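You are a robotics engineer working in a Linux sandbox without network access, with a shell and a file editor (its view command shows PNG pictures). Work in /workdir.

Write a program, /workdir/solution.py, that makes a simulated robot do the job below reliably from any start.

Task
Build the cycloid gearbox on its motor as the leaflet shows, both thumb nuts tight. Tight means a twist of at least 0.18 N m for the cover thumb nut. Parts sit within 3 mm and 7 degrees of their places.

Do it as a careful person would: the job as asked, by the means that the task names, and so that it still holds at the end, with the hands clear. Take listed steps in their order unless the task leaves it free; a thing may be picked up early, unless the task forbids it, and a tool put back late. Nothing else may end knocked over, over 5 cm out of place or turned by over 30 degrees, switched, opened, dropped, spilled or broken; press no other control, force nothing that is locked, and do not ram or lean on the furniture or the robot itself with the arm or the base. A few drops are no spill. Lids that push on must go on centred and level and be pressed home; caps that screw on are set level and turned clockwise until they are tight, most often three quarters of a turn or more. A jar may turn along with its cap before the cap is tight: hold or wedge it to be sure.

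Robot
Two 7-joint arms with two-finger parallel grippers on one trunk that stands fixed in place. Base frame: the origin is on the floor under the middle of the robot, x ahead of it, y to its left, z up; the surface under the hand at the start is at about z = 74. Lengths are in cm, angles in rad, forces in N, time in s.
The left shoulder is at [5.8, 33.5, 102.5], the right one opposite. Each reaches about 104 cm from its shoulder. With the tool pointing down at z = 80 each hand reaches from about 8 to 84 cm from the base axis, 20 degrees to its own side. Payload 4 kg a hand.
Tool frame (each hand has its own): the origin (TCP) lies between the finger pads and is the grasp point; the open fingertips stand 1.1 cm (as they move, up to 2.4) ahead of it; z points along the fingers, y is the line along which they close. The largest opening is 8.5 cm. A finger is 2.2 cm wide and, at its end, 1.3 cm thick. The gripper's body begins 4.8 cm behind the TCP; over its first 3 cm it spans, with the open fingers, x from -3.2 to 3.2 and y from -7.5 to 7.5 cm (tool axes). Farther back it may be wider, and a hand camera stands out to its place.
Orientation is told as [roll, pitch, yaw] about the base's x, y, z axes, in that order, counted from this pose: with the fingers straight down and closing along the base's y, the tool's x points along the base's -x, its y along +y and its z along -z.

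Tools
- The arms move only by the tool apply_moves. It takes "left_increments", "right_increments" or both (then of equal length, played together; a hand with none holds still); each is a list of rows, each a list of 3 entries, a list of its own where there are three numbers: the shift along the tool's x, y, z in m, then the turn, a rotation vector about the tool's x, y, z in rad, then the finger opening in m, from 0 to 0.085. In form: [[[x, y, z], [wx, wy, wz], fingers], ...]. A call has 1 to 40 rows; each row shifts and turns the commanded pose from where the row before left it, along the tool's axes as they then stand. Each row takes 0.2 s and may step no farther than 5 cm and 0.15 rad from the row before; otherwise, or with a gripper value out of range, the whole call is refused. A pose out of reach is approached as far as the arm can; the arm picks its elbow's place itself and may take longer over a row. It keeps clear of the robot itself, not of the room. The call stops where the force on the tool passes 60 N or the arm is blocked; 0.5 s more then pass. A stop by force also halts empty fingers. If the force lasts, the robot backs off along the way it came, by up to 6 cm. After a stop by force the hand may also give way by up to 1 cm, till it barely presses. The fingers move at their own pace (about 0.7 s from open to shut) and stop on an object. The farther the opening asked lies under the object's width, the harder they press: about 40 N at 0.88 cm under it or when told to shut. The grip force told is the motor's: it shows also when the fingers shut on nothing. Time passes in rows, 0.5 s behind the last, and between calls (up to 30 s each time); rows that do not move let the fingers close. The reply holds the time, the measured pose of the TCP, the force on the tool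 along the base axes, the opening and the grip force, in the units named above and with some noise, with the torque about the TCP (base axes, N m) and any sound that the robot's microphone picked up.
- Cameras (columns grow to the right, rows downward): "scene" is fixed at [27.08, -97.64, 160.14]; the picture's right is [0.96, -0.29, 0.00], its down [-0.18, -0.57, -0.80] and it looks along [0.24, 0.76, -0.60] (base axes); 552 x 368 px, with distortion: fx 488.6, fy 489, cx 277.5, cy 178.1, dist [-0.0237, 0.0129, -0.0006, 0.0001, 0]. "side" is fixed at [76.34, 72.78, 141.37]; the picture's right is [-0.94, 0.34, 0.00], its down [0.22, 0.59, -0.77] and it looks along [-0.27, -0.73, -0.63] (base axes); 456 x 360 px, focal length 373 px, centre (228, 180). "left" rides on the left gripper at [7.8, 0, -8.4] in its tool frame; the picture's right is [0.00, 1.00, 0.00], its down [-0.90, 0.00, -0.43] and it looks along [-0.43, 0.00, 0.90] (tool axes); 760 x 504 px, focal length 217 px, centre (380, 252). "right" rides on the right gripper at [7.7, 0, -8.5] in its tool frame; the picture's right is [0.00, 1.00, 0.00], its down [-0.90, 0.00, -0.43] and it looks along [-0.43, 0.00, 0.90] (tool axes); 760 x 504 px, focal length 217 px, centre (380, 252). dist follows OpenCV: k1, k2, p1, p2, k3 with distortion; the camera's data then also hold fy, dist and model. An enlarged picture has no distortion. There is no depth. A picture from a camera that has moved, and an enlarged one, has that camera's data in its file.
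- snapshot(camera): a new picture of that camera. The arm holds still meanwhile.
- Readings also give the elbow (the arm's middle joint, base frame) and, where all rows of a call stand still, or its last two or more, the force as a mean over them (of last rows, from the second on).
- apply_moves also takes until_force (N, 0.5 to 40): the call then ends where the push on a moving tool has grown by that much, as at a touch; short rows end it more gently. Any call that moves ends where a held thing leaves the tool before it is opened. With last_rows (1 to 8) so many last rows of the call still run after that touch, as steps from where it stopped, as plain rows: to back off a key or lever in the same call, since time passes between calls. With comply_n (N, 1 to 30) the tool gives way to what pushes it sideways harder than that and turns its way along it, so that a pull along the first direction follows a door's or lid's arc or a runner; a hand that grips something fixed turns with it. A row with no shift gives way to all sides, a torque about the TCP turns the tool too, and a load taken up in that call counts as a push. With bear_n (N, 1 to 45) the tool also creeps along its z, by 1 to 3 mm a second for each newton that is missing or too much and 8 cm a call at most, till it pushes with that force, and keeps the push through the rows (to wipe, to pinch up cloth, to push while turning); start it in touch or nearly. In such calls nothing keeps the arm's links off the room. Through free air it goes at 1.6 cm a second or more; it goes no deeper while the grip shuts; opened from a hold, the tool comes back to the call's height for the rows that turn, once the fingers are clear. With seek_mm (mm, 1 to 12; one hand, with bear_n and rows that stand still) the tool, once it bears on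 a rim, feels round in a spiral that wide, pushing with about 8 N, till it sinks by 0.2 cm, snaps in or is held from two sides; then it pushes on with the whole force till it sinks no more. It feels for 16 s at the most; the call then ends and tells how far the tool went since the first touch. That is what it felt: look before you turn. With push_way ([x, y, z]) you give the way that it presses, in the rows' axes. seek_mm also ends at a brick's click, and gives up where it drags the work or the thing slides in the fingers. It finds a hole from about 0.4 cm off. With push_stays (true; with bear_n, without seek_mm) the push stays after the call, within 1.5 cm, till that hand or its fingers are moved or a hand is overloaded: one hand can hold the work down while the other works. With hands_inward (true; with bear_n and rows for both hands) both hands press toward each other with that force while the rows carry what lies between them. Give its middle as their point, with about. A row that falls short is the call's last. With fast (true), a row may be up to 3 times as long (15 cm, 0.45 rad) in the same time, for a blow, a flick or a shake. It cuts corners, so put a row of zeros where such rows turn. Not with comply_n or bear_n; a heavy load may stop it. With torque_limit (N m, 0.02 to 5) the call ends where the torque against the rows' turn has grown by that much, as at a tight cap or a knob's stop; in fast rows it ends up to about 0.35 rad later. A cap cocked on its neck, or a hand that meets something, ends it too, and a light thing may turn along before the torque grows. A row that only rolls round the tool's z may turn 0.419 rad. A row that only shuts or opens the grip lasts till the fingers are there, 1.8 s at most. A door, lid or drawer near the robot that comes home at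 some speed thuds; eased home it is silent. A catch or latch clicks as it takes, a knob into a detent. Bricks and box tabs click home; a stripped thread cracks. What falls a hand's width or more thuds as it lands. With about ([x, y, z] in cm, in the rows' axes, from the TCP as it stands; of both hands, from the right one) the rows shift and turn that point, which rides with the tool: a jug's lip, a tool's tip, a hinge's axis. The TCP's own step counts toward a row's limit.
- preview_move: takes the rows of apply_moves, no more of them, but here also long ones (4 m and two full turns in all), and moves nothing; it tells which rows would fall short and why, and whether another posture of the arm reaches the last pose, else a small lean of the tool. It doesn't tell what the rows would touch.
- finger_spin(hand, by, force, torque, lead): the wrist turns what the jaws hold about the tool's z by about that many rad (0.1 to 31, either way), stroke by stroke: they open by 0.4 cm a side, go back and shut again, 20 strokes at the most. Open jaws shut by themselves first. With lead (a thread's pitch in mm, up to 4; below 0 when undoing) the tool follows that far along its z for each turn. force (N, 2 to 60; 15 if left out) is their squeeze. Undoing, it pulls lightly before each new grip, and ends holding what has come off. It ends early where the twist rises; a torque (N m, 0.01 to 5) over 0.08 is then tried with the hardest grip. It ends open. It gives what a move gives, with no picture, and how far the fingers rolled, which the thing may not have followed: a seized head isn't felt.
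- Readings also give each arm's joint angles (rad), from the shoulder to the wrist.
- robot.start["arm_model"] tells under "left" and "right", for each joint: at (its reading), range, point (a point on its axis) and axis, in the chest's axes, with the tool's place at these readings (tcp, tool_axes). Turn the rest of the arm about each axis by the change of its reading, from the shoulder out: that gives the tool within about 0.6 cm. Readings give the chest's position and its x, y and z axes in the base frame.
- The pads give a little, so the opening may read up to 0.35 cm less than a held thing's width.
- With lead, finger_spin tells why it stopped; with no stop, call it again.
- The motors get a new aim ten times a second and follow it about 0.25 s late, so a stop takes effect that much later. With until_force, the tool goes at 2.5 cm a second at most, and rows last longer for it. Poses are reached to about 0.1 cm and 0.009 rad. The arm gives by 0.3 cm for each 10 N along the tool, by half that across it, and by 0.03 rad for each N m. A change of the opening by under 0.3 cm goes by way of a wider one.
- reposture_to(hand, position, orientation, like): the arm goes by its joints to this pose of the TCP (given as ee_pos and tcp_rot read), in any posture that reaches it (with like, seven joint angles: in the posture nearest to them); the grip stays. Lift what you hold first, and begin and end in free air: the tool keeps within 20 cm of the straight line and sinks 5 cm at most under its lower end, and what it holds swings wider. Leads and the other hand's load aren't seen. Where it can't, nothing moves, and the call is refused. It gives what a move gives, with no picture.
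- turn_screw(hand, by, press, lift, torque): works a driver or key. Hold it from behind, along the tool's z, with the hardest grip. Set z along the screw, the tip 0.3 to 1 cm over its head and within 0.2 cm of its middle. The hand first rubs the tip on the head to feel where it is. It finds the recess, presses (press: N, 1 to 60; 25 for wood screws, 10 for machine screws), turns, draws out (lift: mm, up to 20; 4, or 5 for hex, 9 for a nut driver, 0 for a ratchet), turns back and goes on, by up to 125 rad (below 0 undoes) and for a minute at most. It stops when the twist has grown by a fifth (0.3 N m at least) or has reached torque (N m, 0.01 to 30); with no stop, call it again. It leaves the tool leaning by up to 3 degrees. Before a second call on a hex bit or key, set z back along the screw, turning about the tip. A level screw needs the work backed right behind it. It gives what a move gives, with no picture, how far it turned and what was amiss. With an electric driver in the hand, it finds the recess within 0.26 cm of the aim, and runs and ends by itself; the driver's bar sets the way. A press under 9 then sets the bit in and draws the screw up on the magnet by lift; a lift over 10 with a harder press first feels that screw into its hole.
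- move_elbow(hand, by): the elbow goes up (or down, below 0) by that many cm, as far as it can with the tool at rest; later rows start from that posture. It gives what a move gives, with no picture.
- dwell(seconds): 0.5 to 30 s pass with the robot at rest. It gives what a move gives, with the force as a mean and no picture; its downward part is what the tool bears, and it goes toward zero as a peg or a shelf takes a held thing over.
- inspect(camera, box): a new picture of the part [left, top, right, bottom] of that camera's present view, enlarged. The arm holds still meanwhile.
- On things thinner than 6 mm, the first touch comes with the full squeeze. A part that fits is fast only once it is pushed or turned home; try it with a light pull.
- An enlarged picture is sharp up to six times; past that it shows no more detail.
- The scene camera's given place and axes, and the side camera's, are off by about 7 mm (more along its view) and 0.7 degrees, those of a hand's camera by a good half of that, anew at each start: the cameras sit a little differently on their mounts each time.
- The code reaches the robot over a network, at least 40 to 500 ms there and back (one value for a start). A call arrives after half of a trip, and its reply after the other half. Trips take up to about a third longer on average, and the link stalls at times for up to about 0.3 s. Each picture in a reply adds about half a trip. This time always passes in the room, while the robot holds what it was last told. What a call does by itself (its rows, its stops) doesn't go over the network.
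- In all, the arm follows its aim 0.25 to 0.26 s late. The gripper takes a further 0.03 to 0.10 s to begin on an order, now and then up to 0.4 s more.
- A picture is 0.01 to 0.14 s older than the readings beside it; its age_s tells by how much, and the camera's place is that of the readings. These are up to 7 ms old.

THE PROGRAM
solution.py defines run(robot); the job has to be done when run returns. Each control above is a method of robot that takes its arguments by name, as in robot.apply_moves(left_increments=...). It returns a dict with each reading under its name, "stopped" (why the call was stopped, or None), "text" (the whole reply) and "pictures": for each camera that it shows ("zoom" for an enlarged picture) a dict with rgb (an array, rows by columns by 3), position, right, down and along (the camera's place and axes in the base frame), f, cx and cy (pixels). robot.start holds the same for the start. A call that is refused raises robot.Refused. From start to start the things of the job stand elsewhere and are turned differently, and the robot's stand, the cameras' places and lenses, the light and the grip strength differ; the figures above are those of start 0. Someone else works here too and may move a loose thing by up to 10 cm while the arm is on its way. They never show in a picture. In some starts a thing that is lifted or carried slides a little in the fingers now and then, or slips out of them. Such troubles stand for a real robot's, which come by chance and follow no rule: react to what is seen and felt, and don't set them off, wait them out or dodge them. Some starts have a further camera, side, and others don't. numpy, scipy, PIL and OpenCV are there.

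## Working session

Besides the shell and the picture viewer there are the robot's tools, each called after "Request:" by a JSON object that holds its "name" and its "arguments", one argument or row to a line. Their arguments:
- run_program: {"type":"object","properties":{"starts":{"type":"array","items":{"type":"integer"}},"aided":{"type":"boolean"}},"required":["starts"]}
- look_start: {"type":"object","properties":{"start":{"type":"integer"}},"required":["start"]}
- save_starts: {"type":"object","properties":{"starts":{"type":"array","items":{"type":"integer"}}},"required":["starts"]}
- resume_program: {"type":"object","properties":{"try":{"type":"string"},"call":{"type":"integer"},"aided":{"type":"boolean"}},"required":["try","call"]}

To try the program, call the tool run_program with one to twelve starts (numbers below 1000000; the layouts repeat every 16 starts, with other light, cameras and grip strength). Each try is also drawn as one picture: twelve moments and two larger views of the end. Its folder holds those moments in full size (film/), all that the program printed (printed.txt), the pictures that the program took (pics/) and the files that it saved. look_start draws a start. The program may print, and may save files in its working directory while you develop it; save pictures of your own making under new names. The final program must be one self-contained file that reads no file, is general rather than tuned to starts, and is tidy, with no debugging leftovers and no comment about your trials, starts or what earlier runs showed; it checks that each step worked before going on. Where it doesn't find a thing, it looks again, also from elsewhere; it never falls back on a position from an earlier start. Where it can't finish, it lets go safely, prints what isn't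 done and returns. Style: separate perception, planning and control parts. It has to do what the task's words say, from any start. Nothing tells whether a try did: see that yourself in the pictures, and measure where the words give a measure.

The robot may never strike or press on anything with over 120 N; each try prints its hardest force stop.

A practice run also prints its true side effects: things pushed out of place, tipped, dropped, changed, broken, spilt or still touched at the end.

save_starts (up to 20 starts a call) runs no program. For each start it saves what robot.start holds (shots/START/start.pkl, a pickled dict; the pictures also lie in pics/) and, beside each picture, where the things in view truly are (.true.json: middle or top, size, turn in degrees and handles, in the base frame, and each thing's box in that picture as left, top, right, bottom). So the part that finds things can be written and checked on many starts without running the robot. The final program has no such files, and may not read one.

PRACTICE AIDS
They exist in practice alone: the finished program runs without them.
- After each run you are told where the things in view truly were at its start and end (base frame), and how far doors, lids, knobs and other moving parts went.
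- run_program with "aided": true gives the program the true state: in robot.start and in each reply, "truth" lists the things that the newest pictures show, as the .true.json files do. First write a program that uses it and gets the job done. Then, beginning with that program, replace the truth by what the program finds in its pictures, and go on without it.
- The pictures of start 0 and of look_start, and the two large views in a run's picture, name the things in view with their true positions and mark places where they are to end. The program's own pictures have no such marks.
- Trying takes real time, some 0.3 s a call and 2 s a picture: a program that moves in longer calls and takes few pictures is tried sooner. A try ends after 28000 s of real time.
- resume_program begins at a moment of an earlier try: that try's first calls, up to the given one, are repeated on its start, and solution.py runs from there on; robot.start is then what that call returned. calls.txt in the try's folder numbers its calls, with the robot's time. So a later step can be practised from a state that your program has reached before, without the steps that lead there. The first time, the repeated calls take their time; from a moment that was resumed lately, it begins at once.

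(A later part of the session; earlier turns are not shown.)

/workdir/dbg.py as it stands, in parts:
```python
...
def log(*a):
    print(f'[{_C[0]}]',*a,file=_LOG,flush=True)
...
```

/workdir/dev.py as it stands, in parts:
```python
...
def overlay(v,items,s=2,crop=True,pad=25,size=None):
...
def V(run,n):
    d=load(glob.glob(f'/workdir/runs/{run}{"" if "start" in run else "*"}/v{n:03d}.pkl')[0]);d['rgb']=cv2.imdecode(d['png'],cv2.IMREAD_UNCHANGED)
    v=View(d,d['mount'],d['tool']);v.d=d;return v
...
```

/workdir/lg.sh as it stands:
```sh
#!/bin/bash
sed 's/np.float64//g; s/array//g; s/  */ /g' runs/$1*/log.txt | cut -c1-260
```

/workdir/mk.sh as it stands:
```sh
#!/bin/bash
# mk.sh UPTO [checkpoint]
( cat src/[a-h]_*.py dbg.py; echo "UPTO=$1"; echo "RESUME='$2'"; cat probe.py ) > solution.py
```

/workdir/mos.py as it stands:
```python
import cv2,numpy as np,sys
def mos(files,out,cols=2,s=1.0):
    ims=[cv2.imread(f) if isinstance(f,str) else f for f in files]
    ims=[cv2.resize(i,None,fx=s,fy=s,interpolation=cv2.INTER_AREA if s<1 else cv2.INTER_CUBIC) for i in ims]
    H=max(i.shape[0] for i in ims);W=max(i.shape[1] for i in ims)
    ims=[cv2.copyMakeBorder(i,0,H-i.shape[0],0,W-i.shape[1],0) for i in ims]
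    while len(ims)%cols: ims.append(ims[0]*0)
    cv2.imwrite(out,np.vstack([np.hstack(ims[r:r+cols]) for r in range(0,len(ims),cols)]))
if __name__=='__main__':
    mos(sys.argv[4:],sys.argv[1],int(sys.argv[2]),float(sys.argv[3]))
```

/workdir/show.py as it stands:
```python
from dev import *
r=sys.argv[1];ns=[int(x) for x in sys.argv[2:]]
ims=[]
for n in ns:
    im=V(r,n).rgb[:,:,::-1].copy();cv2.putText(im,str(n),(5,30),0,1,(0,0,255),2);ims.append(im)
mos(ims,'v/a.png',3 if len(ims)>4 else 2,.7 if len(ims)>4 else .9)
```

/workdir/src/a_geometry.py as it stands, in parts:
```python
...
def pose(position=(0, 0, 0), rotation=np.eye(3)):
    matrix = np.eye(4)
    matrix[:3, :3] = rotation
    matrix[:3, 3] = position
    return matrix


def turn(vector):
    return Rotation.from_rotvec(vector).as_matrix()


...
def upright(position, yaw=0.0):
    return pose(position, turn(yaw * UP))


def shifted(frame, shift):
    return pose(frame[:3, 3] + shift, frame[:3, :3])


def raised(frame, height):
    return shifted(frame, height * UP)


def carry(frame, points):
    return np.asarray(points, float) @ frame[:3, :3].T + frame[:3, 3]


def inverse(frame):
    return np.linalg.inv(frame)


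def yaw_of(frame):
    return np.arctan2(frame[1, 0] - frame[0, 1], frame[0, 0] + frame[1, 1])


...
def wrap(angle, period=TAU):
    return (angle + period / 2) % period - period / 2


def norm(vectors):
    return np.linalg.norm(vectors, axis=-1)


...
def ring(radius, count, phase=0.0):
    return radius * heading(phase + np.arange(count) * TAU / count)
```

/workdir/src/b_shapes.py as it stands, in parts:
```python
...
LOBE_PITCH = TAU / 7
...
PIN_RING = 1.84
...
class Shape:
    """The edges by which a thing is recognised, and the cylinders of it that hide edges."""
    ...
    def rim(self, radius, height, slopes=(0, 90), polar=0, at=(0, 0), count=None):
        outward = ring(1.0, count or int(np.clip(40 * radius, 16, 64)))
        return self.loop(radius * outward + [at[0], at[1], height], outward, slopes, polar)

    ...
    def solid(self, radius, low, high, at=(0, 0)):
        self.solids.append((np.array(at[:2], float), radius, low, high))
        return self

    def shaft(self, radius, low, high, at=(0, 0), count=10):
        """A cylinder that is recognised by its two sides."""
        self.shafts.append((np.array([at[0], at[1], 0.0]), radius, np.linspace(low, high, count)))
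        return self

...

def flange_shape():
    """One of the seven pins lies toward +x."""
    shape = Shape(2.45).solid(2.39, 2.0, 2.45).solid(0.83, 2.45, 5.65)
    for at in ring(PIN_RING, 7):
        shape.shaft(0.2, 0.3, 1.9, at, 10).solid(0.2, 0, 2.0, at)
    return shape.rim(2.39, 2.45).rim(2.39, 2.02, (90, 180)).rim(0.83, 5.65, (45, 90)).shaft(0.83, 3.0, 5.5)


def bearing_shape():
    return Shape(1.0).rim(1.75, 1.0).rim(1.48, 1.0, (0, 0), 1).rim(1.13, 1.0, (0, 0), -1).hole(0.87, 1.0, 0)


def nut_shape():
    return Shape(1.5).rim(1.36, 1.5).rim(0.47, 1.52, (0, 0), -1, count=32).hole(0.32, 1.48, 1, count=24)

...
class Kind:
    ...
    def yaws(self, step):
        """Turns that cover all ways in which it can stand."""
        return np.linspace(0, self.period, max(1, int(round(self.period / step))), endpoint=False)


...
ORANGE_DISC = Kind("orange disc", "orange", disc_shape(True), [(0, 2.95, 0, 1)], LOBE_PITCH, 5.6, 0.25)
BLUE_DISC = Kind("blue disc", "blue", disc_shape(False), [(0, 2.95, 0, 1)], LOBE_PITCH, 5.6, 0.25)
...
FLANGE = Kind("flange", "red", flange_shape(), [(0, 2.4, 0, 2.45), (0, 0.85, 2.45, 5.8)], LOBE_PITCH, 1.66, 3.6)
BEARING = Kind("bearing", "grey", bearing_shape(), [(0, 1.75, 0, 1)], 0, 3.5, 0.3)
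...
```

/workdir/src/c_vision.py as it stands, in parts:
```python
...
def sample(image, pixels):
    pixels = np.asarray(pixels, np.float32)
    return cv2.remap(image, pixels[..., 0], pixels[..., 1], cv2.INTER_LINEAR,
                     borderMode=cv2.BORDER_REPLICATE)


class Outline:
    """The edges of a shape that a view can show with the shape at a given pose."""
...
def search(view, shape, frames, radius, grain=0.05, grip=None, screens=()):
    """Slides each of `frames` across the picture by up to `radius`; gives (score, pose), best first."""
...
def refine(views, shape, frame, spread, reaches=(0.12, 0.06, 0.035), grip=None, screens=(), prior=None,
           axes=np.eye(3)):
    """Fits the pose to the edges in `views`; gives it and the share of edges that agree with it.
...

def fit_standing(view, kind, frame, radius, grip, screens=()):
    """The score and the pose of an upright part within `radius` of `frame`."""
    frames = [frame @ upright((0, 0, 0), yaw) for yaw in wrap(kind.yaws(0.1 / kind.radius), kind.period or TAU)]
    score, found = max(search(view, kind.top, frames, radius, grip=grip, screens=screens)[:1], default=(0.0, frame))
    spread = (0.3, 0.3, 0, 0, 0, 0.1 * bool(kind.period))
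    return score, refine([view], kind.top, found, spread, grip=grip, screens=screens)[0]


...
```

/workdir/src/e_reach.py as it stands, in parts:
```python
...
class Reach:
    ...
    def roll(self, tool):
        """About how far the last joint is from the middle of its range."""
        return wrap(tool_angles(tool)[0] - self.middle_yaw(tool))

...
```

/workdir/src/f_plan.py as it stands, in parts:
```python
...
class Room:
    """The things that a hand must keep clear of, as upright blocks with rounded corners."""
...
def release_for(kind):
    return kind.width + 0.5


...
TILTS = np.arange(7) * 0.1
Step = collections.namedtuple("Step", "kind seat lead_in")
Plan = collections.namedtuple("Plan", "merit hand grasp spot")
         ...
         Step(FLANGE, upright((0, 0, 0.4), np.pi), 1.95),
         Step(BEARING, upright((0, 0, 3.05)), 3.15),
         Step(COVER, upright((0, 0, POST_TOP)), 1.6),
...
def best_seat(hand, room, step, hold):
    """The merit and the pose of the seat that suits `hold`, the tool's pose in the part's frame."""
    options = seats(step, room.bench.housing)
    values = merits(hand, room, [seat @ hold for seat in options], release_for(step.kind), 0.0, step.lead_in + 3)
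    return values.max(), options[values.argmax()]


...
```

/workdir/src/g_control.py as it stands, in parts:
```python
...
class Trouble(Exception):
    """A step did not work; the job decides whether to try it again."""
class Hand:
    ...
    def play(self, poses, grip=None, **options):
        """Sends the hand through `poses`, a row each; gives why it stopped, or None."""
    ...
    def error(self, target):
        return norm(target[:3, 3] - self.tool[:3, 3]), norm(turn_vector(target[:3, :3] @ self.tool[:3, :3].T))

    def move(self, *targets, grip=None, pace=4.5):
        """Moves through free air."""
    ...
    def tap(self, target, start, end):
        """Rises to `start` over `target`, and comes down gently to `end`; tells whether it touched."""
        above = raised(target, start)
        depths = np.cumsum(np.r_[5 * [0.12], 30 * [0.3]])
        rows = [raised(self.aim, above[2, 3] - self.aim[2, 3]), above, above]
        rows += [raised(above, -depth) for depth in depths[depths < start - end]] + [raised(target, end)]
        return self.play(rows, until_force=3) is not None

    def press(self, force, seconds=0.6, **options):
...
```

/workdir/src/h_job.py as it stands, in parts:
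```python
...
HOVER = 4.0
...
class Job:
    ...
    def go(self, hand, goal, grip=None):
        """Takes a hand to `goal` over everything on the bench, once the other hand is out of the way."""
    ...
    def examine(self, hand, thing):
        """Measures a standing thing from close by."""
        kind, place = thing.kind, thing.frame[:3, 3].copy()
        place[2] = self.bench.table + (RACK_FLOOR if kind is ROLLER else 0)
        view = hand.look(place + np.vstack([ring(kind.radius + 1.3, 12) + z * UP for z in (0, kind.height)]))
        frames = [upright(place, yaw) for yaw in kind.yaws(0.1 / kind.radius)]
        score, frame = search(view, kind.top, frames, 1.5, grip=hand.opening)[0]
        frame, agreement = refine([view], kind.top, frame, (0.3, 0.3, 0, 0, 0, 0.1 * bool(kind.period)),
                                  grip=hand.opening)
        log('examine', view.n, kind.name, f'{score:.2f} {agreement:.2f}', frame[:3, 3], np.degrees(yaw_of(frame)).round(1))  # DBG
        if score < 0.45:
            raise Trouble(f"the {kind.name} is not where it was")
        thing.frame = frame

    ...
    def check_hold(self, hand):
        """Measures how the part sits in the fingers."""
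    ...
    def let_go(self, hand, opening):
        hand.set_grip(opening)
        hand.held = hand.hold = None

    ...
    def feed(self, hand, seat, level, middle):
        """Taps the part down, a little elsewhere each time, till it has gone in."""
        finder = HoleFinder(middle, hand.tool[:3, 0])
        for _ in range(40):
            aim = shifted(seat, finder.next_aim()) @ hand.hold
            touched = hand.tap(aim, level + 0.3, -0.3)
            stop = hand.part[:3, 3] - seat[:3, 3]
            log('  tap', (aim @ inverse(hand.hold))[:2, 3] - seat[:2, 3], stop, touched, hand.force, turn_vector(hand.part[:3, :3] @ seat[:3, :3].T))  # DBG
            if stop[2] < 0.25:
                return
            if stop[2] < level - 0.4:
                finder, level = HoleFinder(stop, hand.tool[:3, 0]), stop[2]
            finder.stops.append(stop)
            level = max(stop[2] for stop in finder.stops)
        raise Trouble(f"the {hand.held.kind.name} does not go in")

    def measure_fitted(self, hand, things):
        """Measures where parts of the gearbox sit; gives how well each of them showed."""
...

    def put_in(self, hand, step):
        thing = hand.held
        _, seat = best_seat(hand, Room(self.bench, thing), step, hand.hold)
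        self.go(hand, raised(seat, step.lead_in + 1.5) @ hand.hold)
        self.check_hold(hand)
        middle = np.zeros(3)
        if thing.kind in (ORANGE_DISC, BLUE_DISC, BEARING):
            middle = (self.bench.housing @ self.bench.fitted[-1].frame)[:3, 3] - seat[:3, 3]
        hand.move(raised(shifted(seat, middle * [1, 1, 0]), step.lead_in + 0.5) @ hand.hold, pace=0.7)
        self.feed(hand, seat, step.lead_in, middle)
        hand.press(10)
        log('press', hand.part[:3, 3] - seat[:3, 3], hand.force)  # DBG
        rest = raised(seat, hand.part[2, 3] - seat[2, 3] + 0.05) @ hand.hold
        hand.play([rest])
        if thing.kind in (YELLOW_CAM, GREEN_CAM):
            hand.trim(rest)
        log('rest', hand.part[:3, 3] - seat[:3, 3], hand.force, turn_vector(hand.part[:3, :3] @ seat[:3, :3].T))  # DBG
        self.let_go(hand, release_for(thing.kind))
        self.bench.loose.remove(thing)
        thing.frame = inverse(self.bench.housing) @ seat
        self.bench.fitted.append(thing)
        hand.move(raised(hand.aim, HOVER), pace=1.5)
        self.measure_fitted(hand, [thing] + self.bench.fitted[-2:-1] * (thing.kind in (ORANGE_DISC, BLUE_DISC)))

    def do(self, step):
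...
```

```bash
cd /workdir; ./lg.sh 016 | grep -v "plan\|grip" | cut -c1-150
```

```text
[19] missing [] [58.678 -5.963 80.2 ]
[19] == checkpoint 0 call 19
[38] calib right 8 [-0.216 0.142 0.734 0.001 0. -0.001] [58.255 -5.969 80.169] -1.5688188179379385 0.5611977451257739
[40] examine 15 yellow cam 0.76 0.89 [71.008 -3.405 73.969] -15.6
[48] down True [-0.006 0.03 -0.01 ] [ 0.2 -0.8 1. ]
[69] calib left 8 [-0.047 0.594 0.406 -0.001 -0.008 -0.005] [58.356 -5.972 80.161] -1.570070840345682 0.5731016710920405
[71] examine 24 yellow cam 0.75 0.94 [66.012 9.19 73.961] -1.2
[82] hold 25 0.74 [ 0.014 0.001 -0. -0. -0. -0.013] 2.16
[84] tap [0. 0.] [-0.001 -0.002 2.79 ] True [-0.1 0.5 -0.1] [0.005 0.003 0.003]
[85] tap [-0.01 0.05] [0.01 0.046 0.03 ] True [0. 0.2 0.1] [-0. -0.005 -0.006]
[86] press [0.021 0.021 0.02 ] [-2.6 2.5 9.6]
[87] rest [0.021 0.018 0.02 ] [-4.2 4. 9.2] [0.001 0.002 0.003]
[92] fitted 26 yellow cam 0.72 [ 0.186 0.043 -0. ] -1.3
[92] == checkpoint 1 call 92
[95] examine 27 orange disc 0.79 0.99 [55.578 7.617 73.969] 29.4
[106] hold 28 0.72 [ 0.009 -0.117 0. 0. 0. -0.004] 5.67
[108] tap [0.043 0.014] [0.041 0.026 0.031] True [ 0.3 -0.7 0.8] [-0.002 0.004 0.006]
[109] press [0.049 0.041 0.03 ] [-2.2 -3.1 10.1]
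[110] rest [0.053 0.032 0.03 ] [-0.4 -2.5 9.8] [-0. -0.002 -0.004]
[115] fitted 29 orange disc 0.80 [0.177 0.065 0.15 ] -0.3
[115] fitted 29 yellow cam 0.63 [ 0.236 0.027 -0. ] 5.9
[115] == checkpoint 2 call 115
[118] examine 30 green cam 0.71 0.94 [ 44.482 -10.183 73.961] -2.4
[127] hold 31 0.69 [-0.053 -0.025 0. 0. -0. -0.004] 2.2
[129] tap [0. 0.] [ 0.052 -0.11 1.71 ] True [ 0.6 -0.3 0.4] [ 0.002 0.001 -0.001]
[130] tap [0. 0.] [-0.038 0.02 1.67 ] True [ 0.4 -0.1 0.8] [ 0.002 0.001 -0.001]
[131] tap [ 0.01 -0.02] [ 0.042 -0.048 1.68 ] True [ 0.8 -0.5 -0.4] [-0.001 -0.006 -0.001]
[132] tap [0.02 0.02] [0.019 0.14 0.23 ] True [ 2.4 0.3 -1.7] [0.002 0.002 0.007]
[133] press [ 0.015 0.129 -0.04 ] [ 1.1 1.5 10.1]
[140] rest [ 0.05 0.111 -0.04 ] [0.5 8.9 8.4] [ 0.006 -0.002 0.002]
[145] fitted 32 green cam 0.73 [-0.262 0.025 1.2 ] -0.3
[145] == checkpoint 3 call 145
[147] examine 33 blue disc 0.83 0.99 [49.367 23.266 73.961] 8.3
[154] hold 34 0.74 [ 0.098 0.063 -0. 0. -0. -0.01 ] 5.69
[156] tap [0.025 0.062] [0.11 0.059 1.03 ] True [-0.2 -0.4 0.4] [-0.004 -0. 0.007]
[157] tap [0.025 0.062] [-0.014 0.056 1.12 ] True [ 0.1 0. -0.6] [ 0.005 -0.003 -0.001]
[158] tap [0.055 0.022] [0.062 0.036 1.03 ] True [-0.8 0.5 -0.1] [-0.004 -0.001 -0.001]
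[159] tap [0.045 0.102] [0.052 0.106 1.13 ] True [0.5 1. 0.2] [-0.004 -0.001 -0.001]
[160] tap [ 0.085 -0.018] [ 0.106 -0.014 0.07 ] True [-0.2 -0.6 0.8] [ 0.005 -0.003 -0.001]
[161] press [ 0.131 -0.041 0.071] [-1.1 1.3 10. ]
[162] rest [ 0.127 -0.05 0.071] [ 1.5 -0.5 8.1] [-0.003 -0.003 -0.001]
[167] fitted 35 blue disc 0.80 [-0.23 0.056 1.35 ] 0.0
[167] fitted 35 green cam 0.66 [-0.283 -0.002 1.2 ] 0.4
[167] == checkpoint 4 call 167
[172] examine 36 roller 0.76 0.94 [ 50.547 -23.311 74.569] 0.0
[181] hold 37 0.65 [-0.087 0.02 -0. -0. 0.013 0. ] 0.97
[183] tap [0. 0.] [-0.07 -0.015 0.002] True [ 1.1 -0.3 0. ] [ 0.002 -0.001 0.006]
[184] press [-0.056 -0.005 -0.009] [-0.8 -0.8 10.1]
[185] rest [-0.032 0.027 -0.008] [-0.6 -1.6 10.2] [ 0.004 0.001 -0.003]
[190] fitted 38 roller 0.82 [-2.385 2.235 -1. ] 22.5
[190] == checkpoint 5 call 190
[192] examine 39 roller 0.82 0.94 [ 51.89 -27.261 74.569] -0.0
[199] hold 40 0.67 [ 0.062 -0.149 -0.001 0. 0.011 0. ] 1.01
[201] tap [0. 0.] [-0.007 -0.104 0. ] True [-0.5 0.7 1.2] [-0.002 -0. 0.004]
[202] press [ 0.029 -0.067 -0.02 ] [-2.6 -0.9 10. ]
[203] rest [ 0.049 -0.057 -0.01 ] [-2.2 -1.2 9.8] [-0.002 -0.001 0.004]
[208] fitted 41 roller 0.65 [ 0.052 3.312 -1. ] -172.5
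[208] == checkpoint 6 call 208
[210] examine 42 roller 0.81 0.94 [ 45.803 -24.878 74.569] 0.0
[217] hold 43 0.54 [ 0.029 -0.117 0. -0. 0.007 -0. ] 1.01
[219] tap [0. 0.] [-0.013 0.059 0.03 ] True [ 0.5 -0.3 0.5] [-0.001 0. -0.005]
[220] press [-0.002 0.058 -0. ] [-3. -2.1 10.1]
[221] rest [0.004 0.066 0. ] [-2.8 -1.6 8.4] [ 0. -0.004 0.002]
[226] fitted 44 roller 0.74 [-3.321 -0.008 -1. ] 135.0
[226] == checkpoint 7 call 226
[230] examine 45 roller 0.81 0.97 [ 53.216 -31.229 74.569] 0.0
[240] hold 46 0.63 [ 0.085 -0.125 0. -0. 0.01 -0. ] 1.0
[242] tap [0. 0.] [ 0.048 0.01 -0.02 ] True [-0.9 -1.2 0.3] [ 0.004 0.003 -0.006]
[243] press [ 0.086 0.028 -0.03 ] [-2.7 -1.2 9.3]
[244] rest [ 0.091 0.023 -0.03 ] [-1.5 -2.2 9.8] [ 0.003 -0.001 0.001]
[249] fitted 47 roller 0.59 [ 2.355 2.326 -1. ] 150.0
[249] == checkpoint 8 call 249
[251] examine 48 roller 0.81 0.59 [ 47.083 -28.858 74.569] -0.0
[259] hold 49 0.60 [ 0.059 -0.201 -0. -0. 0.009 0. ] 1.02
[261] tap [0. 0.] [-0.101 0.038 -0. ] True [-0.6 0.2 1.3] [-0.001 -0.001 0.002]
[262] press [-0.079 0.042 -0.01 ] [-1.8 0.2 10.8]
[263] rest [-0.041 0.042 -0.03 ] [-3.2 0.2 9.2] [-0.002 0.004 0.004]
[268] fitted 50 roller 0.75 [-2.323 -2.426 -1. ] 142.5
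[268] == checkpoint 9 call 268
[270] examine 51 roller 0.80 0.53 [ 48.442 -32.781 74.569] -0.0
[278] hold 52 0.61 [ 0.102 -0.11 -0. 0. 0.011 -0. ] 1.01
[280] tap [0. 0.] [-0.011 -0.023 -0. ] True [-0.2 0.4 0.4] [ 0.002 0.001 -0.006]
[281] press [ 0.031 0.011 -0.02 ] [-3.3 -1.8 11.3]
[282] rest [ 0.05 0.03 -0.01] [-2.6 -1.2 9.7] [ 0.002 -0.001 0.003]
[287] fitted 53 roller 0.68 [ 3.313 -0.02 -1. ] 165.0
[287] == checkpoint 10 call 287
[291] examine 54 roller 0.82 0.97 [ 54.564 -35.222 74.569] 0.0
[301] hold 55 0.67 [ 0.081 -0.105 0. 0. 0.017 -0. ] 1.01
[303] tap [0. 0.] [0.051 0.062 0.852] True [-0.4 0.6 -0.3] [ 0.009 0.002 -0.004]
[304] tap [0.011 0.032] [-0.024 -0.004 0.011] True [-0.4 0.5 -0.2] [-0.002 0.004 0.004]
[305] press [ 0.032 0.025 -0.009] [-1.8 -1.8 11.5]
[306] rest [ 0.046 0.037 -0.01 ] [-2.9 -1.1 10.1] [-0. -0.001 -0.004]
[311] fitted 56 roller 0.79 [-0.053 -3.321 -1. ] 120.0
[311] == checkpoint 11 call 311
[313] examine 57 roller 0.81 0.97 [ 49.816 -36.844 74.569] -0.0
[323] hold 58 0.68 [-0.044 -0.048 0. 0. 0.008 -0. ] 0.99
[325] tap [0. 0.] [-0.006 0.039 0.031] True [-1.5 0.3 0.3] [-0.001 -0. -0. ]
[326] press [0.005 0.034 0.02 ] [-3.1 -1.8 10. ]
[327] rest [0.005 0.044 0.02 ] [-3.2 -1.9 9.9] [-0.002 -0.002 -0. ]
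[332] fitted 59 roller 0.77 [ 2.312 -2.315 -1. ] 67.5
[332] == checkpoint 12 call 332
[335] examine 60 flange 0.71 0.83 [59.76 38.623 73.961] 32.6
[345] hold 61 0.70 [ 0.063 0.027 -0.001 -0. 0.028 0.126] 1.69
[347] tap [0. 0.] [-0.065 0.02 2.071] True [-1. 0. 1.6] [ 0.001 0. -0.002]
[348] tap [ 0.01 -0.01] [ 0.005 -0.04 2.071] True [-0.4 0.2 0.8] [ 0.001 0. -0.002]
[349] tap [0.01 0.02] [0.019 0.064 2.051] True [-0.1 0.3 0.1] [ 0. -0.004 0.007]
[350] tap [0.01 0.01] [-0.053 0.071 2.061] True [ 0.3 0.5 -0.1] [ 0.003 0.005 -0.002]
[351] tap [0.01 0. ] [0.046 0.003 2.061] True [ 0.6 -0.5 1. ] [-0. -0.002 -0.002]
[352] tap [-0.01 0. ] [-0.05 -0.012 2.051] True [-0.4 0.5 1.4] [-0.004 -0.001 0.004]
[353] tap [ 0.05 -0.07] [ 0.12 -0.002 2.071] True [ 0.1 -0.6 0.3] [-0.004 -0.001 0.004]
[354] tap [ 0.05 -0.07] [ 0.015 -0.034 2.051] True [0.1 0. 0.5] [ 0.005 -0.003 -0.006]
[355] tap [ 0.06 -0.08] [ 0.044 -0.182 2.041] True [0.5 0.2 1.2] [-0.002 0. 0.003]
[356] tap [ 0.06 -0.08] [ 0.044 -0.072 2.071] True [0.3 0.1 0.2] [-0.002 0. 0.003]
[357] tap [-0.01 0.03] [-0.089 0.195 2.071] True [-0.5 0.2 1.5] [ 0.005 -0.001 -0.005]
[358] tap [-0.01 0.03] [ 0.061 -0.037 2.061] True [ 0.4 -0.1 0.7] [-0.002 0.001 0.003]
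[359] tap [-0.01 0.03] [-0.039 0.043 2.071] True [-0.1 0.5 1. ] [-0.002 0.001 0.003]
[360] tap [-0.03 -0.09] [-0.078 -0.107 2.071] True [-0.5 0.2 0.4] [-0. 0.004 -0.005]
[361] tap [0.01 0.03] [-0.034 0.008 2.041] True [0.6 0.5 0.7] [-0.003 -0.003 0.003]
[362] tap [-0.01 -0.1 ] [ 0.057 -0.01 2.081] True [-0.9 -0.1 1.4] [ 0.006 -0. 0.004]
[363] tap [-0.01 -0.1 ] [-0.039 -0.083 2.061] True [ 0.1 -0.1 0.9] [-0.003 0.003 -0.005]
[364] tap [-0.02 0.12] [-0.053 0.13 2.061] True [0.3 0.1 0.9] [ 0.006 -0. 0.002]
[365] tap [ 0.08 -0.11] [ 0.038 -0.063 2.04 ] True [-0.2 0. 0. ] [-0.006 -0.005 0.002]
[366] tap [0.04 0.07] [0.014 0.017 2.051] True [ 1. -0.7 1. ] [-0.001 0.004 0.002]
[367] tap [ 0.09 -0.11] [ 0.145 -0.081 2.061] True [-0.4 -0.2 -0.1] [ 0.006 0.002 -0.007]
[368] tap [0.02 0.11] [0.022 0.137 2.091] True [1.1 0.5 0. ] [-0.004 -0.004 0.002]
[369] tap [-0.12 0.06] [-0.136 0.077 2.061] True [0.6 0.8 0.8] [-0.001 0.004 0.002]
[370] tap [ 0.07 -0.12] [ 0.055 -0.061 2.041] True [ 0. -0.5 0.7] [ 0.004 -0.005 0.001]
[371] tap [0.07 0.07] [0.075 0.051 2.051] True [1. 0.8 0.4] [-0.004 -0.001 0.002]
[372] tap [ 0.02 -0.12] [-0.078 -0.108 2.071] True [ 0.4 -0.2 0.8] [ 0.001 0.008 -0.007]
[373] tap [ 0.02 -0.13] [ 0.001 -0.13 2.061] True [-0.4 -0.9 0.7] [-0.001 -0.001 0.004]
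[374] tap [-0.11 -0.02] [-0.069 -0.07 2.171] True [1.4 0.5 0.4] [-0.001 -0.001 0.004]
[375] tap [0. 0.01] [0.031 0.1 2.171] True [-0.4 0.7 0.3] [-0.001 -0.001 0.004]
[376] tap [0. 0.] [-0.087 -0.008 2.161] True [0.9 0.8 0.9] [-0. 0.001 -0.005]
[377] tap [0. 0.] [ 0.053 -0.038 2.171] True [ 0. -0.2 -0.2] [-0. 0.001 -0.005]
[378] tap [0. 0.01] [-0.005 0.08 2.171] True [ 0.4 -0.7 -0.1] [0.001 0. 0.002]
[379] tap [0. 0.] [-0.025 0.03 2.171] True [ 0.3 0.7 -0.1] [0.001 0. 0.002]
[380] tap [ 0. -0.01] [-0.007 0.007 2.171] True [0.3 0.2 0.4] [-0.004 -0.008 0.002]
[381] tap [-0.01 -0.03] [-0.026 0.065 2.172] True [-0.3 -0.4 0.7] [0.007 0. 0.002]
[382] tap [-0.01 -0.05] [ 0.024 -0.103 2.171] True [0.5 0. 0.6] [-0.001 0.004 0.003]
[383] tap [-0.01 -0.03] [-0.025 0.008 2.191] True [0.2 0.3 0.3] [-0.001 0.004 -0.007]
[384] tap [-0.01 -0.04] [-0.004 -0.092 2.151] True [0.5 0.3 0.6] [-0.003 -0.003 0.004]
[385] tap [0.05 0. ] [0.046 0.088 2.181] True [-0.4 -0.1 0.5] [-0.003 -0.003 0.004]
[386] tap [ 0. -0.02] [-0.062 -0. 2.171] True [-0.2 0.2 0.6] [ 0.006 -0. -0.005]
```

```bash
cd /workdir; cat > t21.py <<'E'
from dev import *
v=V('016',60);f=upright([59.76,38.623,73.961],np.radians(32.6));g=upright([59.76,38.623,73.961],np.radians(37.6))
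a=overlay(v,[(FLANGE.shape,f,v.d['opening'])],size=700);
w=V('016',61)
mos([a,overlay(v,[(FLANGE.shape,g,v.d['opening'])],size=700),v.rgb[:,:,::-1],w.rgb[:,:,::-1]],'v/a.png',2,1)
E
python3 t21.py; grep -A22 "^\[86\]\|^\[84\]" runs/016_start0/replies.txt | grep -v "^right\|^chest"
```

```text
[84] apply_moves {'left_increments': 19, 'until_force': 3}
clock: 179.1
left_ee_pos: [58.38, -6.12, 85.68]
left_tcp_rot: [-0.002, -0.009, 1.756]
left_contact_force: [-0.1, 0.5, -0.1]
left_wrist_torque: [-0.02, -0.01, -0.02]
left_opening: 2.16
left_grip_force: 40.0
left_joint angles: [0.449, 1.063, -0.579, 0.84, 0.518, 1.356, 0.504]
left_elbow: [39.12, 17.72, 122.75]
left joints allow a turn about the tool's z of: [2.618, -4.014]
stopped in row 10 (left hand): the force on the tool changed by as much as was asked; the commanded pose now lies on the row's line, as far along as the tool got
[85] apply_moves {'left_increments': 18, 'until_force': 3}
--
[86] apply_moves {'left_increments': 3, 'bear_n': 10, 'push_way': [0.0029999955000020234, 0.008999838001069193, 0.9999550004589974]}
clock: 185.0
left_ee_pos: [58.38, -6.08, 82.91]
left_tcp_rot: [-0.009, -0.001, 1.747]
left_contact_force: [-2.6, 2.5, 9.6]
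left_mean force: [-1.91, 1.91, 7.58]
left_wrist_torque: [0.03, 0.17, -0.01]
left_opening: 2.16
left_grip_force: 39.9
left_joint angles: [0.443, 1.082, -0.567, 0.892, 0.527, 1.279, 0.497]
left_elbow: [39.42, 17.48, 122.15]
left joints allow a turn about the tool's z of: [2.793, -4.014]
```

View /workdir/v/a.png

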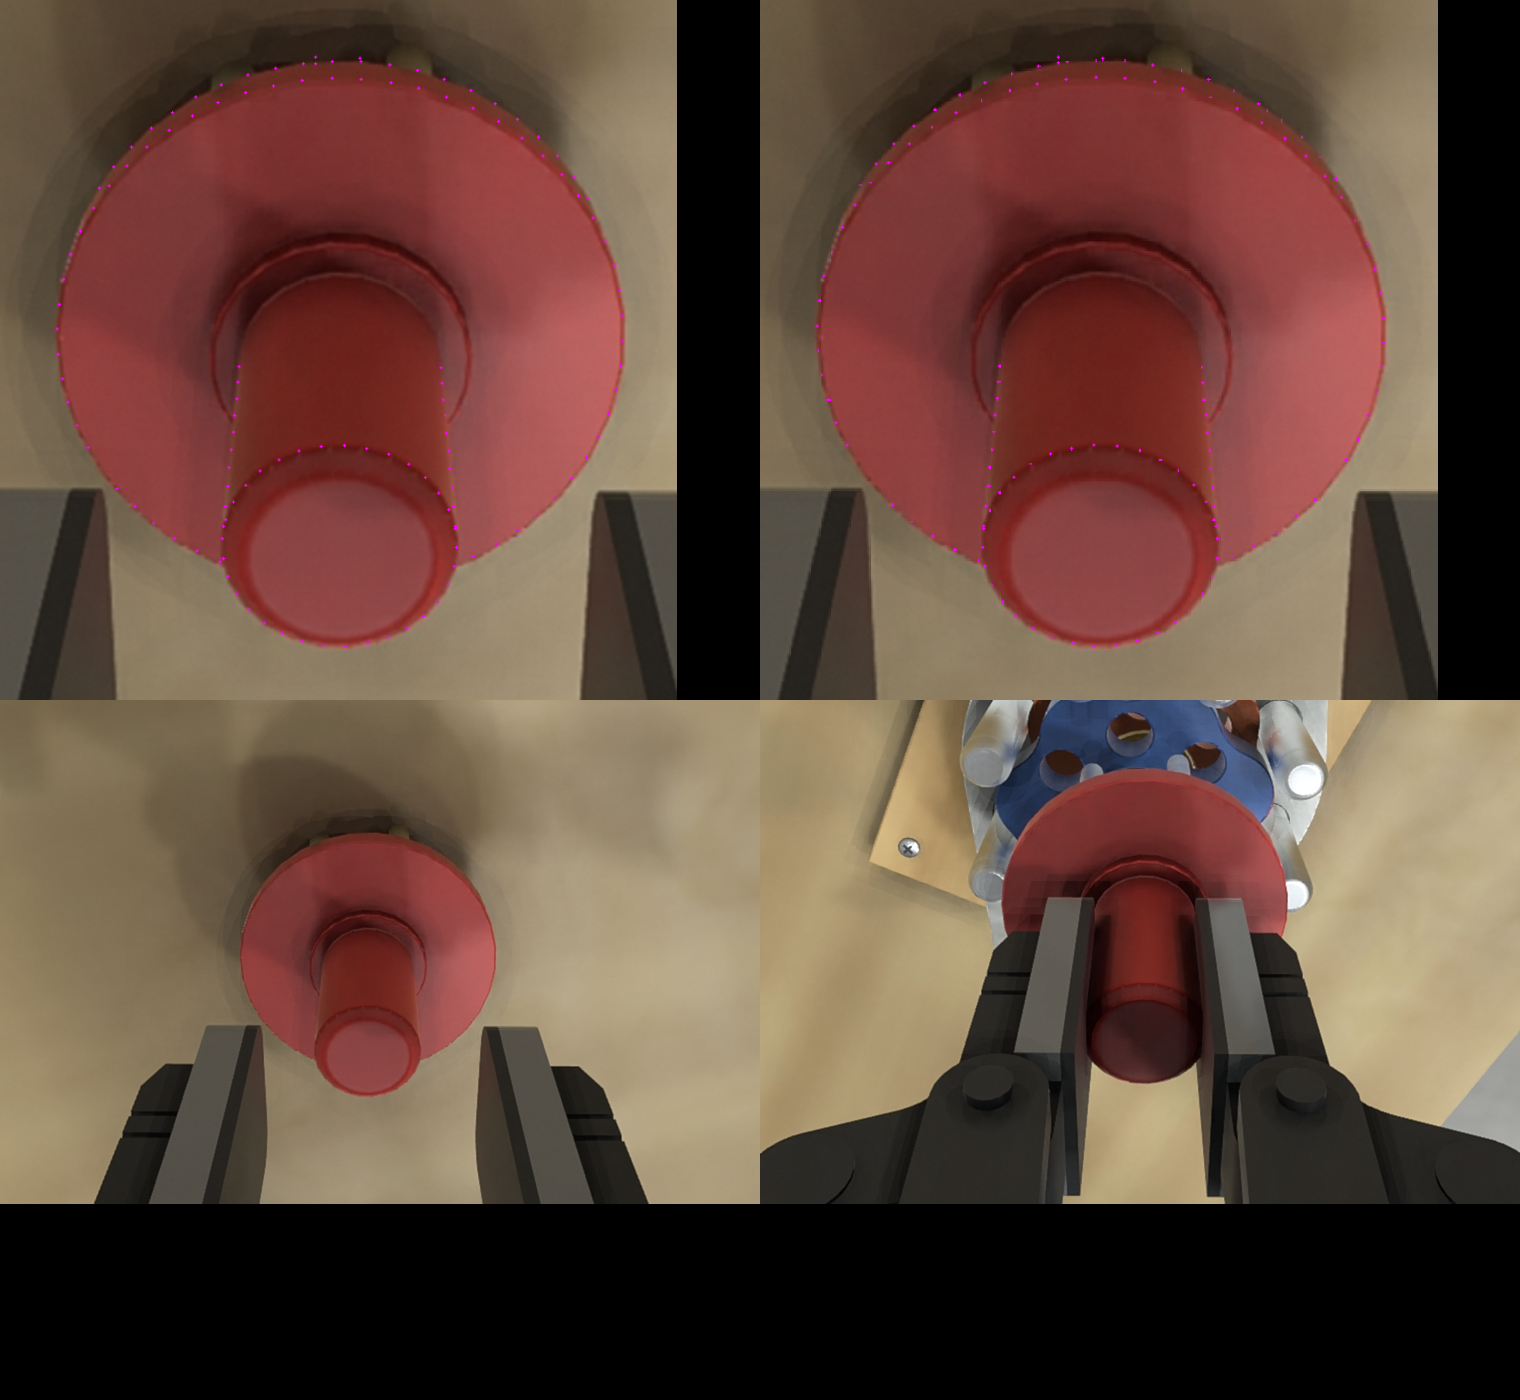

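```bash
cd /workdir; cat > t22.py <<'E'
from dev import *
def pins():
    s=Shape(1.0).solid(2.45,1.95,2.5)
    for at in ring(PIN_RING,7): s.shaft(.2,.15,1.9,at,36).rim(.19,.08,(90,150),at=at,count=24).solid(.19,.1,2,at)
    return s
P=pins()
def scan(v,f):
    out=[]
    for y in np.arange(0,LOBE_PITCH,.02):
        o=Outline(v,P,upright(f[:3,3],y),v.d['opening'])
        d=(sample(v.tones,(o.pixels+1.5*o.normals)[None])-sample(v.tones,(o.pixels-1.5*o.normals)[None]))[0]
        t=o.normals[:,::-1]*[1,-1]
        e=(sample(v.tones,(o.pixels+1.5*t)[None])-sample(v.tones,(o.pixels-1.5*t)[None]))[0]
        s=norm(d)-.5*norm(e);s=s/(abs(s)+.1)
        out.append((np.degrees(y),len(s),s.mean()))
    return np.array(out)
ims=[]
v=V('016',60);f=upright([59.76,38.623,73.961]);w=V('016',61)
g=refine([w],FLANGE.shape,search(w,FLANGE.shape,[upright([58.356,-5.972,80.161+.4+3.45])],.6,grip=1.69)[0][1],(.3,.3,0,0,0,0),grip=1.69)[0]
for v,f in((v,f),(w,g)):
    r=scan(v,f);print(r[:,2].round(2),r[:,1]);y=r[r[:,2].argmax(),0];print(y)
    ims.append(overlay(v,[(P,upright(f[:3,3],np.radians(y)),v.d['opening'])],s=5,size=760))
mos(ims,'v/a.png',2,1)
E
python3 t22.py
```

```text
[0.17 0.11 0.12 0.08 0.15 0.2  0.21 0.26 0.35 0.34 0.49 0.52 0.33 0.26 0.2  0.19 0.16 0.14 0.13 0.17 0.2  0.3  0.31 0.2  0.1  0.15 0.12 0.09 0.1  0.09 0.16
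 0.19 0.22 0.23 0.23 0.25 0.2  0.15 0.14 0.11 0.11 0.1  0.09 0.08 0.16] [25. 25. 25. 24. 26. 26. 26. 26. 24. 25. 25. 25. 25. 23. 22. 23. 21. 21. 20. 20. 20. 18. 19. 18. 16. 17. 15. 14. 14. 14. 17. 17. 18. 18. 17. 19. 20. 20. 21.
 21. 23. 23. 23. 22. 24.]
12.60507149287811
[0.21 0.25 0.27 0.27 0.24 0.13 0.03 0.01 0.08 0.12 0.11 0.17 0.27 0.29 0.47 0.72 0.84 0.7  0.42 0.27 0.21 0.18 0.16 0.13 0.12 0.11 0.23 0.27 0.31 0.24 0.22
 0.21 0.18 0.14 0.07 0.07 0.08 0.1  0.09 0.09 0.04 0.03 0.04 0.11 0.15] [34. 34. 34. 33. 36. 35. 35. 35. 35. 36. 36. 36. 35. 35. 34. 34. 35. 34. 35. 35. 34. 34. 34. 34. 33. 32. 30. 31. 30. 30. 33. 30. 31. 32. 30. 32. 29. 30. 32.
 31. 32. 33. 33. 33. 35.]
18.334649444186343
```

View /workdir/v/a.png

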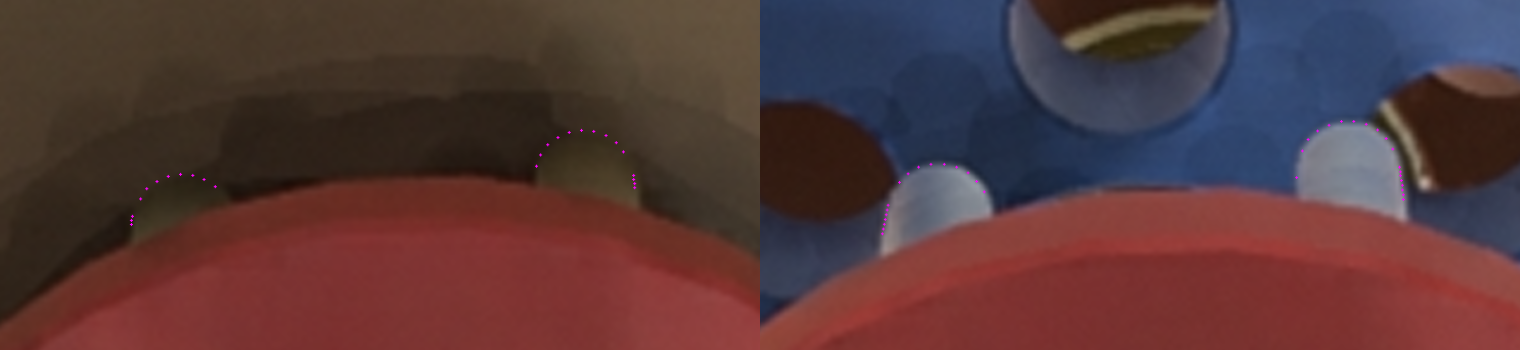

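```bash
cd /workdir; cat > ed.py <<'E'
def sub(f,a,b,n=1):
    f='/workdir/src/'+f if '/' not in f else f
    s=open(f).read();assert a in s,(f,a);open(f,'w').write(s.replace(a,b,n))
def between(f,a,b,new):
    f='/workdir/src/'+f if '/' not in f else f
    s=open(f).read();i=s.index(a);j=s.index(b,i+1) if b else len(s);open(f,'w').write(s[:i]+new+s[j:])
E
python3 - <<'E'
from ed import *
between('b_shapes.py','def flange_shape','def bearing_shape','''def flange_shape():
    shape = Shape(2.45).solid(2.39, 2.0, 2.45).solid(0.83, 2.45, 5.65)
    return shape.rim(2.39, 2.45).rim(2.39, 2.02, (90, 180)).rim(0.83, 5.65, (45, 90)).shaft(0.83, 3.0, 5.5)


def flange_pins():
    """One of the seven pins lies toward +x; from above, only the tips of the nearest ones show."""
    shape = Shape(1.0).solid(2.45, 1.95, 2.5)
    for at in ring(PIN_RING, 7):
        shape.shaft(0.2, 0.15, 1.9, at, 36).rim(0.19, 0.08, (90, 150), at=at, count=24).solid(0.19, 0.1, 2.0, at)
    return shape


''')
sub('b_shapes.py','KIT = [','FLANGE_PINS = flange_pins()\nKIT = [')
between('c_vision.py','def fit_standing',None,'''def edge_score(view, shape, frame, grip):
    """How well the picture shows the edges of a shape at just this pose."""
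    outline = Outline(view, shape, frame, grip)
    if len(outline.points) < 8:
        return 0.0
    across, along = (norm(np.subtract(*sample(view.tones, [outline.pixels + step, outline.pixels - step])))
                     for step in (1.5 * outline.normals, 1.5 * outline.normals[:, ::-1] * [1, -1]))
    strength = across - 0.5 * along
    return float(np.mean(strength / (np.abs(strength) + 0.1)))


def fit_pins(view, frame, grip):
    """Turns the pose of the flange so that its pins lie where the picture shows them."""
    turns = FLANGE.yaws(0.01)
    scores = np.array([edge_score(view, FLANGE_PINS, frame @ upright((0, 0, 0), yaw), grip) for yaw in turns])
    scores += 0.6 * (np.roll(scores, 1) + np.roll(scores, -1))
    return frame @ upright((0, 0, 0), wrap(turns[scores.argmax()], LOBE_PITCH))


def fit_standing(view, kind, frame, radius, grip, screens=()):
    """The score and the pose of an upright part within `radius` of `frame`."""
    keyed = kind.period > 0 and kind is not FLANGE
    turns = wrap(kind.yaws(0.1 / kind.radius), kind.period) if keyed else [0.0]
    frames = [frame @ upright((0, 0, 0), yaw) for yaw in turns]
    score, found = (search(view, kind.top, frames, radius, grip=grip, screens=screens) + [(0.0, frame)])[0]
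    return score, refine([view], kind.top, found, (0.3, 0.3, 0, 0, 0, 0.1 * keyed), grip=grip, screens=screens)[0]


def fit_in_hand(view, kind, frame, grip):
    """The score and the pose of a part that sits between the fingers about at `frame`.

    It may have slid along the pads or turned; a tall part may also have swung about the line of closing."""
    axes, pivot = view.tool[:3, :3], carry(frame, kind.shape.middle)
    tall, keyed = kind.height > 3, kind.period > 0 and kind is not FLANGE
    swings = np.arange(-3, 4) * 0.04 if tall else [0.0]
    spins = np.arange(-3, 4) * 0.08 / kind.radius if keyed else [0.0]
    frames = [pose(pivot + slide * axes[:, 0], turn(swing * axes[:, 1]) @ turn(spin * frame[:3, 2]))
              @ shifted(frame, -pivot) for slide in np.arange(-2, 3) * 0.25 for swing in swings for spin in spins]
    score, found = (search(view, kind.shape, frames, 0.14, grip=grip) + [(0.0, frame)])[0]
    level = turn(np.cross(axes[:, 2], -frame[:3, 2])) @ axes
    spread = (0.3, 0.3, 0, 0, 0.1 * tall, 0.1 * keyed)
    found = refine([view], kind.shape, found, spread, grip=grip, prior=frame, axes=level)[0]
    return score, fit_pins(view, found, grip) if kind is FLANGE else found


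''')
between('h_job.py',"        frames = [upright(place, yaw) for yaw in kind.yaws(0.1","        if score < 0.45",'''        score, frame = fit_standing(view, kind, upright(place), 1.5, hand.opening)
        log('examine', view.n, kind.name, f'{score:.2f}', frame[:3, 3], np.degrees(yaw_of(frame)).round(1))  # DBG
''')
between('h_job.py',"    def put_in","    def do(",'''    def line_up(self, hand, step):
        """Brings the part over its place; gives the pose of its seat."""
        for attempt in range(4):
            _, seat = best_seat(hand, Room(self.bench, hand.held), step, hand.hold)
            over = raised(seat, step.lead_in + 1.5) @ hand.hold
            shift, angle = hand.error(over)
            if attempt and shift < 0.6 and angle < 0.06:
                return seat
            if attempt:
                hand.move(over, pace=1.0)
            else:
                self.go(hand, over)
            self.check_hold(hand)
        raise Trouble(f"the {step.kind.name} does not stay still in the fingers")

    def put_in(self, hand, step):
        thing = hand.held
        seat = self.line_up(hand, step)
        middle = np.zeros(3)
        if thing.kind in (ORANGE_DISC, BLUE_DISC, BEARING):
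            middle = (self.bench.housing @ self.bench.fitted[-1].frame)[:3, 3] - seat[:3, 3]
        hand.move(raised(shifted(seat, middle * [1, 1, 0]), step.lead_in + 0.5) @ hand.hold, pace=0.7)
        self.feed(hand, seat, step.lead_in, middle)
        self.let_go(hand, release_for(thing.kind))
        self.bench.loose.remove(thing)
        thing.frame = raised(inverse(self.bench.housing) @ seat, -step.drop)
        self.bench.fitted.append(thing)
        hand.move(raised(hand.aim, HOVER), pace=1.5)
        self.measure_fitted(hand, [thing])

''')
sub('h_job.py','touched = hand.tap(aim, level + 0.3, -0.3)','touched = hand.tap(aim, level + 0.3, 0 if hand.held.kind is BEARING else -0.3)')
sub('h_job.py','if stop[2] < 0.25:','if stop[2] < 0.15:')
sub('f_plan.py','"kind seat lead_in")','"kind seat lead_in drop", defaults=[0.0])')
sub('f_plan.py','Step(BEARING, upright((0, 0, 3.05)), 3.15)','Step(BEARING, upright((0, 0, 3.5)), 2.7, 0.45)')
sub('g_control.py','''        return self.play(rows, until_force=3) is not None
''','''        touched = self.play(rows, until_force=3) is not None
        self.aim = shifted(target, (self.tool[:3, 3] - target[:3, 3]) * [0.4, 0.4, 1])
        return touched
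''')
E
./mk.sh 15 /workdir/runs/016_start0/ck12.pkl
```

```text
(no output)
```

Request:
{"name": "resume_program", "arguments": {
  "try": "016_start0",
  "call": 332
}}

```text
start 0: the program crashed; ended at 640 s after 22 calls; force stops 0; side effects: gb flange is still touched; picture: runs/017_start0/film.png
truly, at the start (base frame, cm): yellow cam middle [71.2, -3.4, 74.6], turned -17.0 degrees; orange lobed disc middle [55.8, 7.6, 74.5], turned -151.0 degrees; green cam middle [44.6, -10.2, 74.6], turned -2.0 degrees; blue lobed disc middle [49.3, 23.2, 74.5], turned -172.0 degrees; ring roller middle [46.0, -24.9, 76.9], turned -71.0 degrees; ring roller middle [47.3, -28.9, 76.9], turned -71.0 degrees; ring roller middle [48.6, -32.9, 76.9], turned -71.0 degrees; ring roller middle [50.0, -36.9, 76.9], turned -71.0 degrees; ring roller middle [50.7, -23.3, 76.9], turned -71.0 degrees; ring roller middle [52.0, -27.3, 76.9], turned -71.0 degrees; ring roller middle [53.4, -31.3, 76.9], turned -71.0 degrees; ring roller middle [54.7, -35.3, 76.9], turned -71.0 degrees; output flange middle [59.8, 38.6, 76.9], turned 89.0 degrees; ball bearing middle [64.2, -19.1, 74.5], turned -109.0 degrees; gearbox cover middle [76.2, -24.8, 74.9], turned 56.0 degrees; cover thumb nut middle [55.9, 21.9, 74.7], turned 172.0 degrees
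truly, at the end (base frame, cm): yellow cam middle [59.5, -10.7, 80.8], turned 115.0 degrees; orange lobed disc middle [58.6, -6.0, 80.7], turned -151.0 degrees; green cam middle [44.6, -10.2, 74.6], turned -2.0 degrees; blue lobed disc middle [49.3, 23.2, 74.5], turned -172.0 degrees; ring roller middle [59.4, -0.8, 80.7], turned -28.0 degrees; ring roller middle [55.7, -4.3, 82.5], turned -25.0 degrees; ring roller middle [48.5, -33.2, 76.9], turned -71.0 degrees; ring roller middle [56.1, -8.3, 81.5], turned -77.0 degrees; ring roller middle [50.5, -23.6, 76.9], turned -72.0 degrees; ring roller middle [61.8, -6.6, 82.5], turned 21.0 degrees; ring roller middle [53.2, -31.5, 76.9], turned -71.0 degrees; ring roller middle [54.6, -35.5, 76.9], turned -71.0 degrees; output flange middle [58.4, -6.0, 87.0], turned 64.0 degrees; ball bearing middle [64.2, -19.1, 74.5], turned -109.0 degrees; gearbox cover middle [76.2, -24.8, 74.9], turned 56.0 degrees; cover thumb nut middle [55.9, 21.9, 74.7], turned 172.0 degrees
Traceback (most recent call last):
  File "solution.py", line 1519, in run
    job.do(steps[k])
    ~~~~~~^^^^^^^^^^
  File "solution.py", line 1459, in do
    return self.put_in(plan.hand, step)
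           ~~~~~~~~~~~^^^^^^^^^^^^^^^^^
  File "solution.py", line 1440, in put_in
    seat = self.line_up(hand, step)
  File "solution.py", line 1436, in line_up
    raise Trouble(f"the {step.kind.name} does not stay still in the fingers")
<run_path>.Trouble: the flange does not stay still in the fingers
```

```bash
cd /workdir; ./lg.sh 017 | cut -c1-150
```

```text
[333] plan left [60.383 38.1 79.993] ((2.792526803190927), ([ 0., -0., 0.])) None
[340] examine 60 flange 0.71 [59.744 38.634 73.961] -0.0
[340] plan left [59.744 38.634 79.954] ((2.792526803190927), ([ 0., -0., 0.])) None
[345] grip 1.68 39.1 [ 0.2 -0.1 -0.2] [ 0.036 0.006 -0.014]
[348] hold 61 0.71 [ 0.111 0.001 -0.003 -0.005 0.05 -0.219] 1.68
[350] hold 62 0.72 [ 0.18 -0.067 -0.011 -0.001 0.047 -0.01 ] 1.68
[352] hold 63 0.70 [-0.241 0.044 0.014 0.001 -0.085 0.02 ] 1.68
[354] hold 64 0.72 [-0.027 0.033 0. -0. -0. 0. ] 1.68
```

```bash
cd /workdir; cat fitdim.py | head -40; python3 show.py 017 61 62 63 64
```

```text
from dev import *
def fitdim(items,mk,p0,reaches=(8,5,3,2,2),zfree=False):
    """items: (view, frame, spread6); common dims p"""
    n=len(p0);x=np.r_[p0,np.zeros(6*len(items))]
    def F(x,k):
        d=x[n+6*k:n+6*k+6]*items[k][2];return items[k][1]@pose(d[:3],turn(d[3:]))
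    for reach in reaches:
        O=[Outline(v,mk(*x[:n]),F(x,k),v.d['opening']).lock_on(reach) for k,(v,_,_) in enumerate(items)]
        def res(y):
            out=[(y[:n]-x[:n])*3,y[n:]];sh=mk(*y[:n])
            for k,o in enumerate(O):
                o2=Outline(o.view,sh,F(y,k));idx=np.argmin(norm(o.pixels[:,None]-o2.pixels[None])+1000*(o.groups[:,None]!=o2.groups[None]),1)
                out.append(o.weights*np.sum((o2.pixels[idx]-o.found)*o.normals,1))
            return np.concatenate(out)
        r=least_squares(res,x,loss='cauchy',f_scale=reach/4,max_nfev=8,x_scale='jac');x=r.x
    return x[:n],[F(x,k) for k in range(len(items))]
def start(v,shape,z,xy=None,yaws=(0,),rad=1.):
    p=carry(v.tool,[0,0,2.4]) if xy is None else np.r_[xy,0];p[2]=z
    return search(v,shape,[upright(p,a) for a in yaws],rad,grip=v.d['opening'])[0][1]
```

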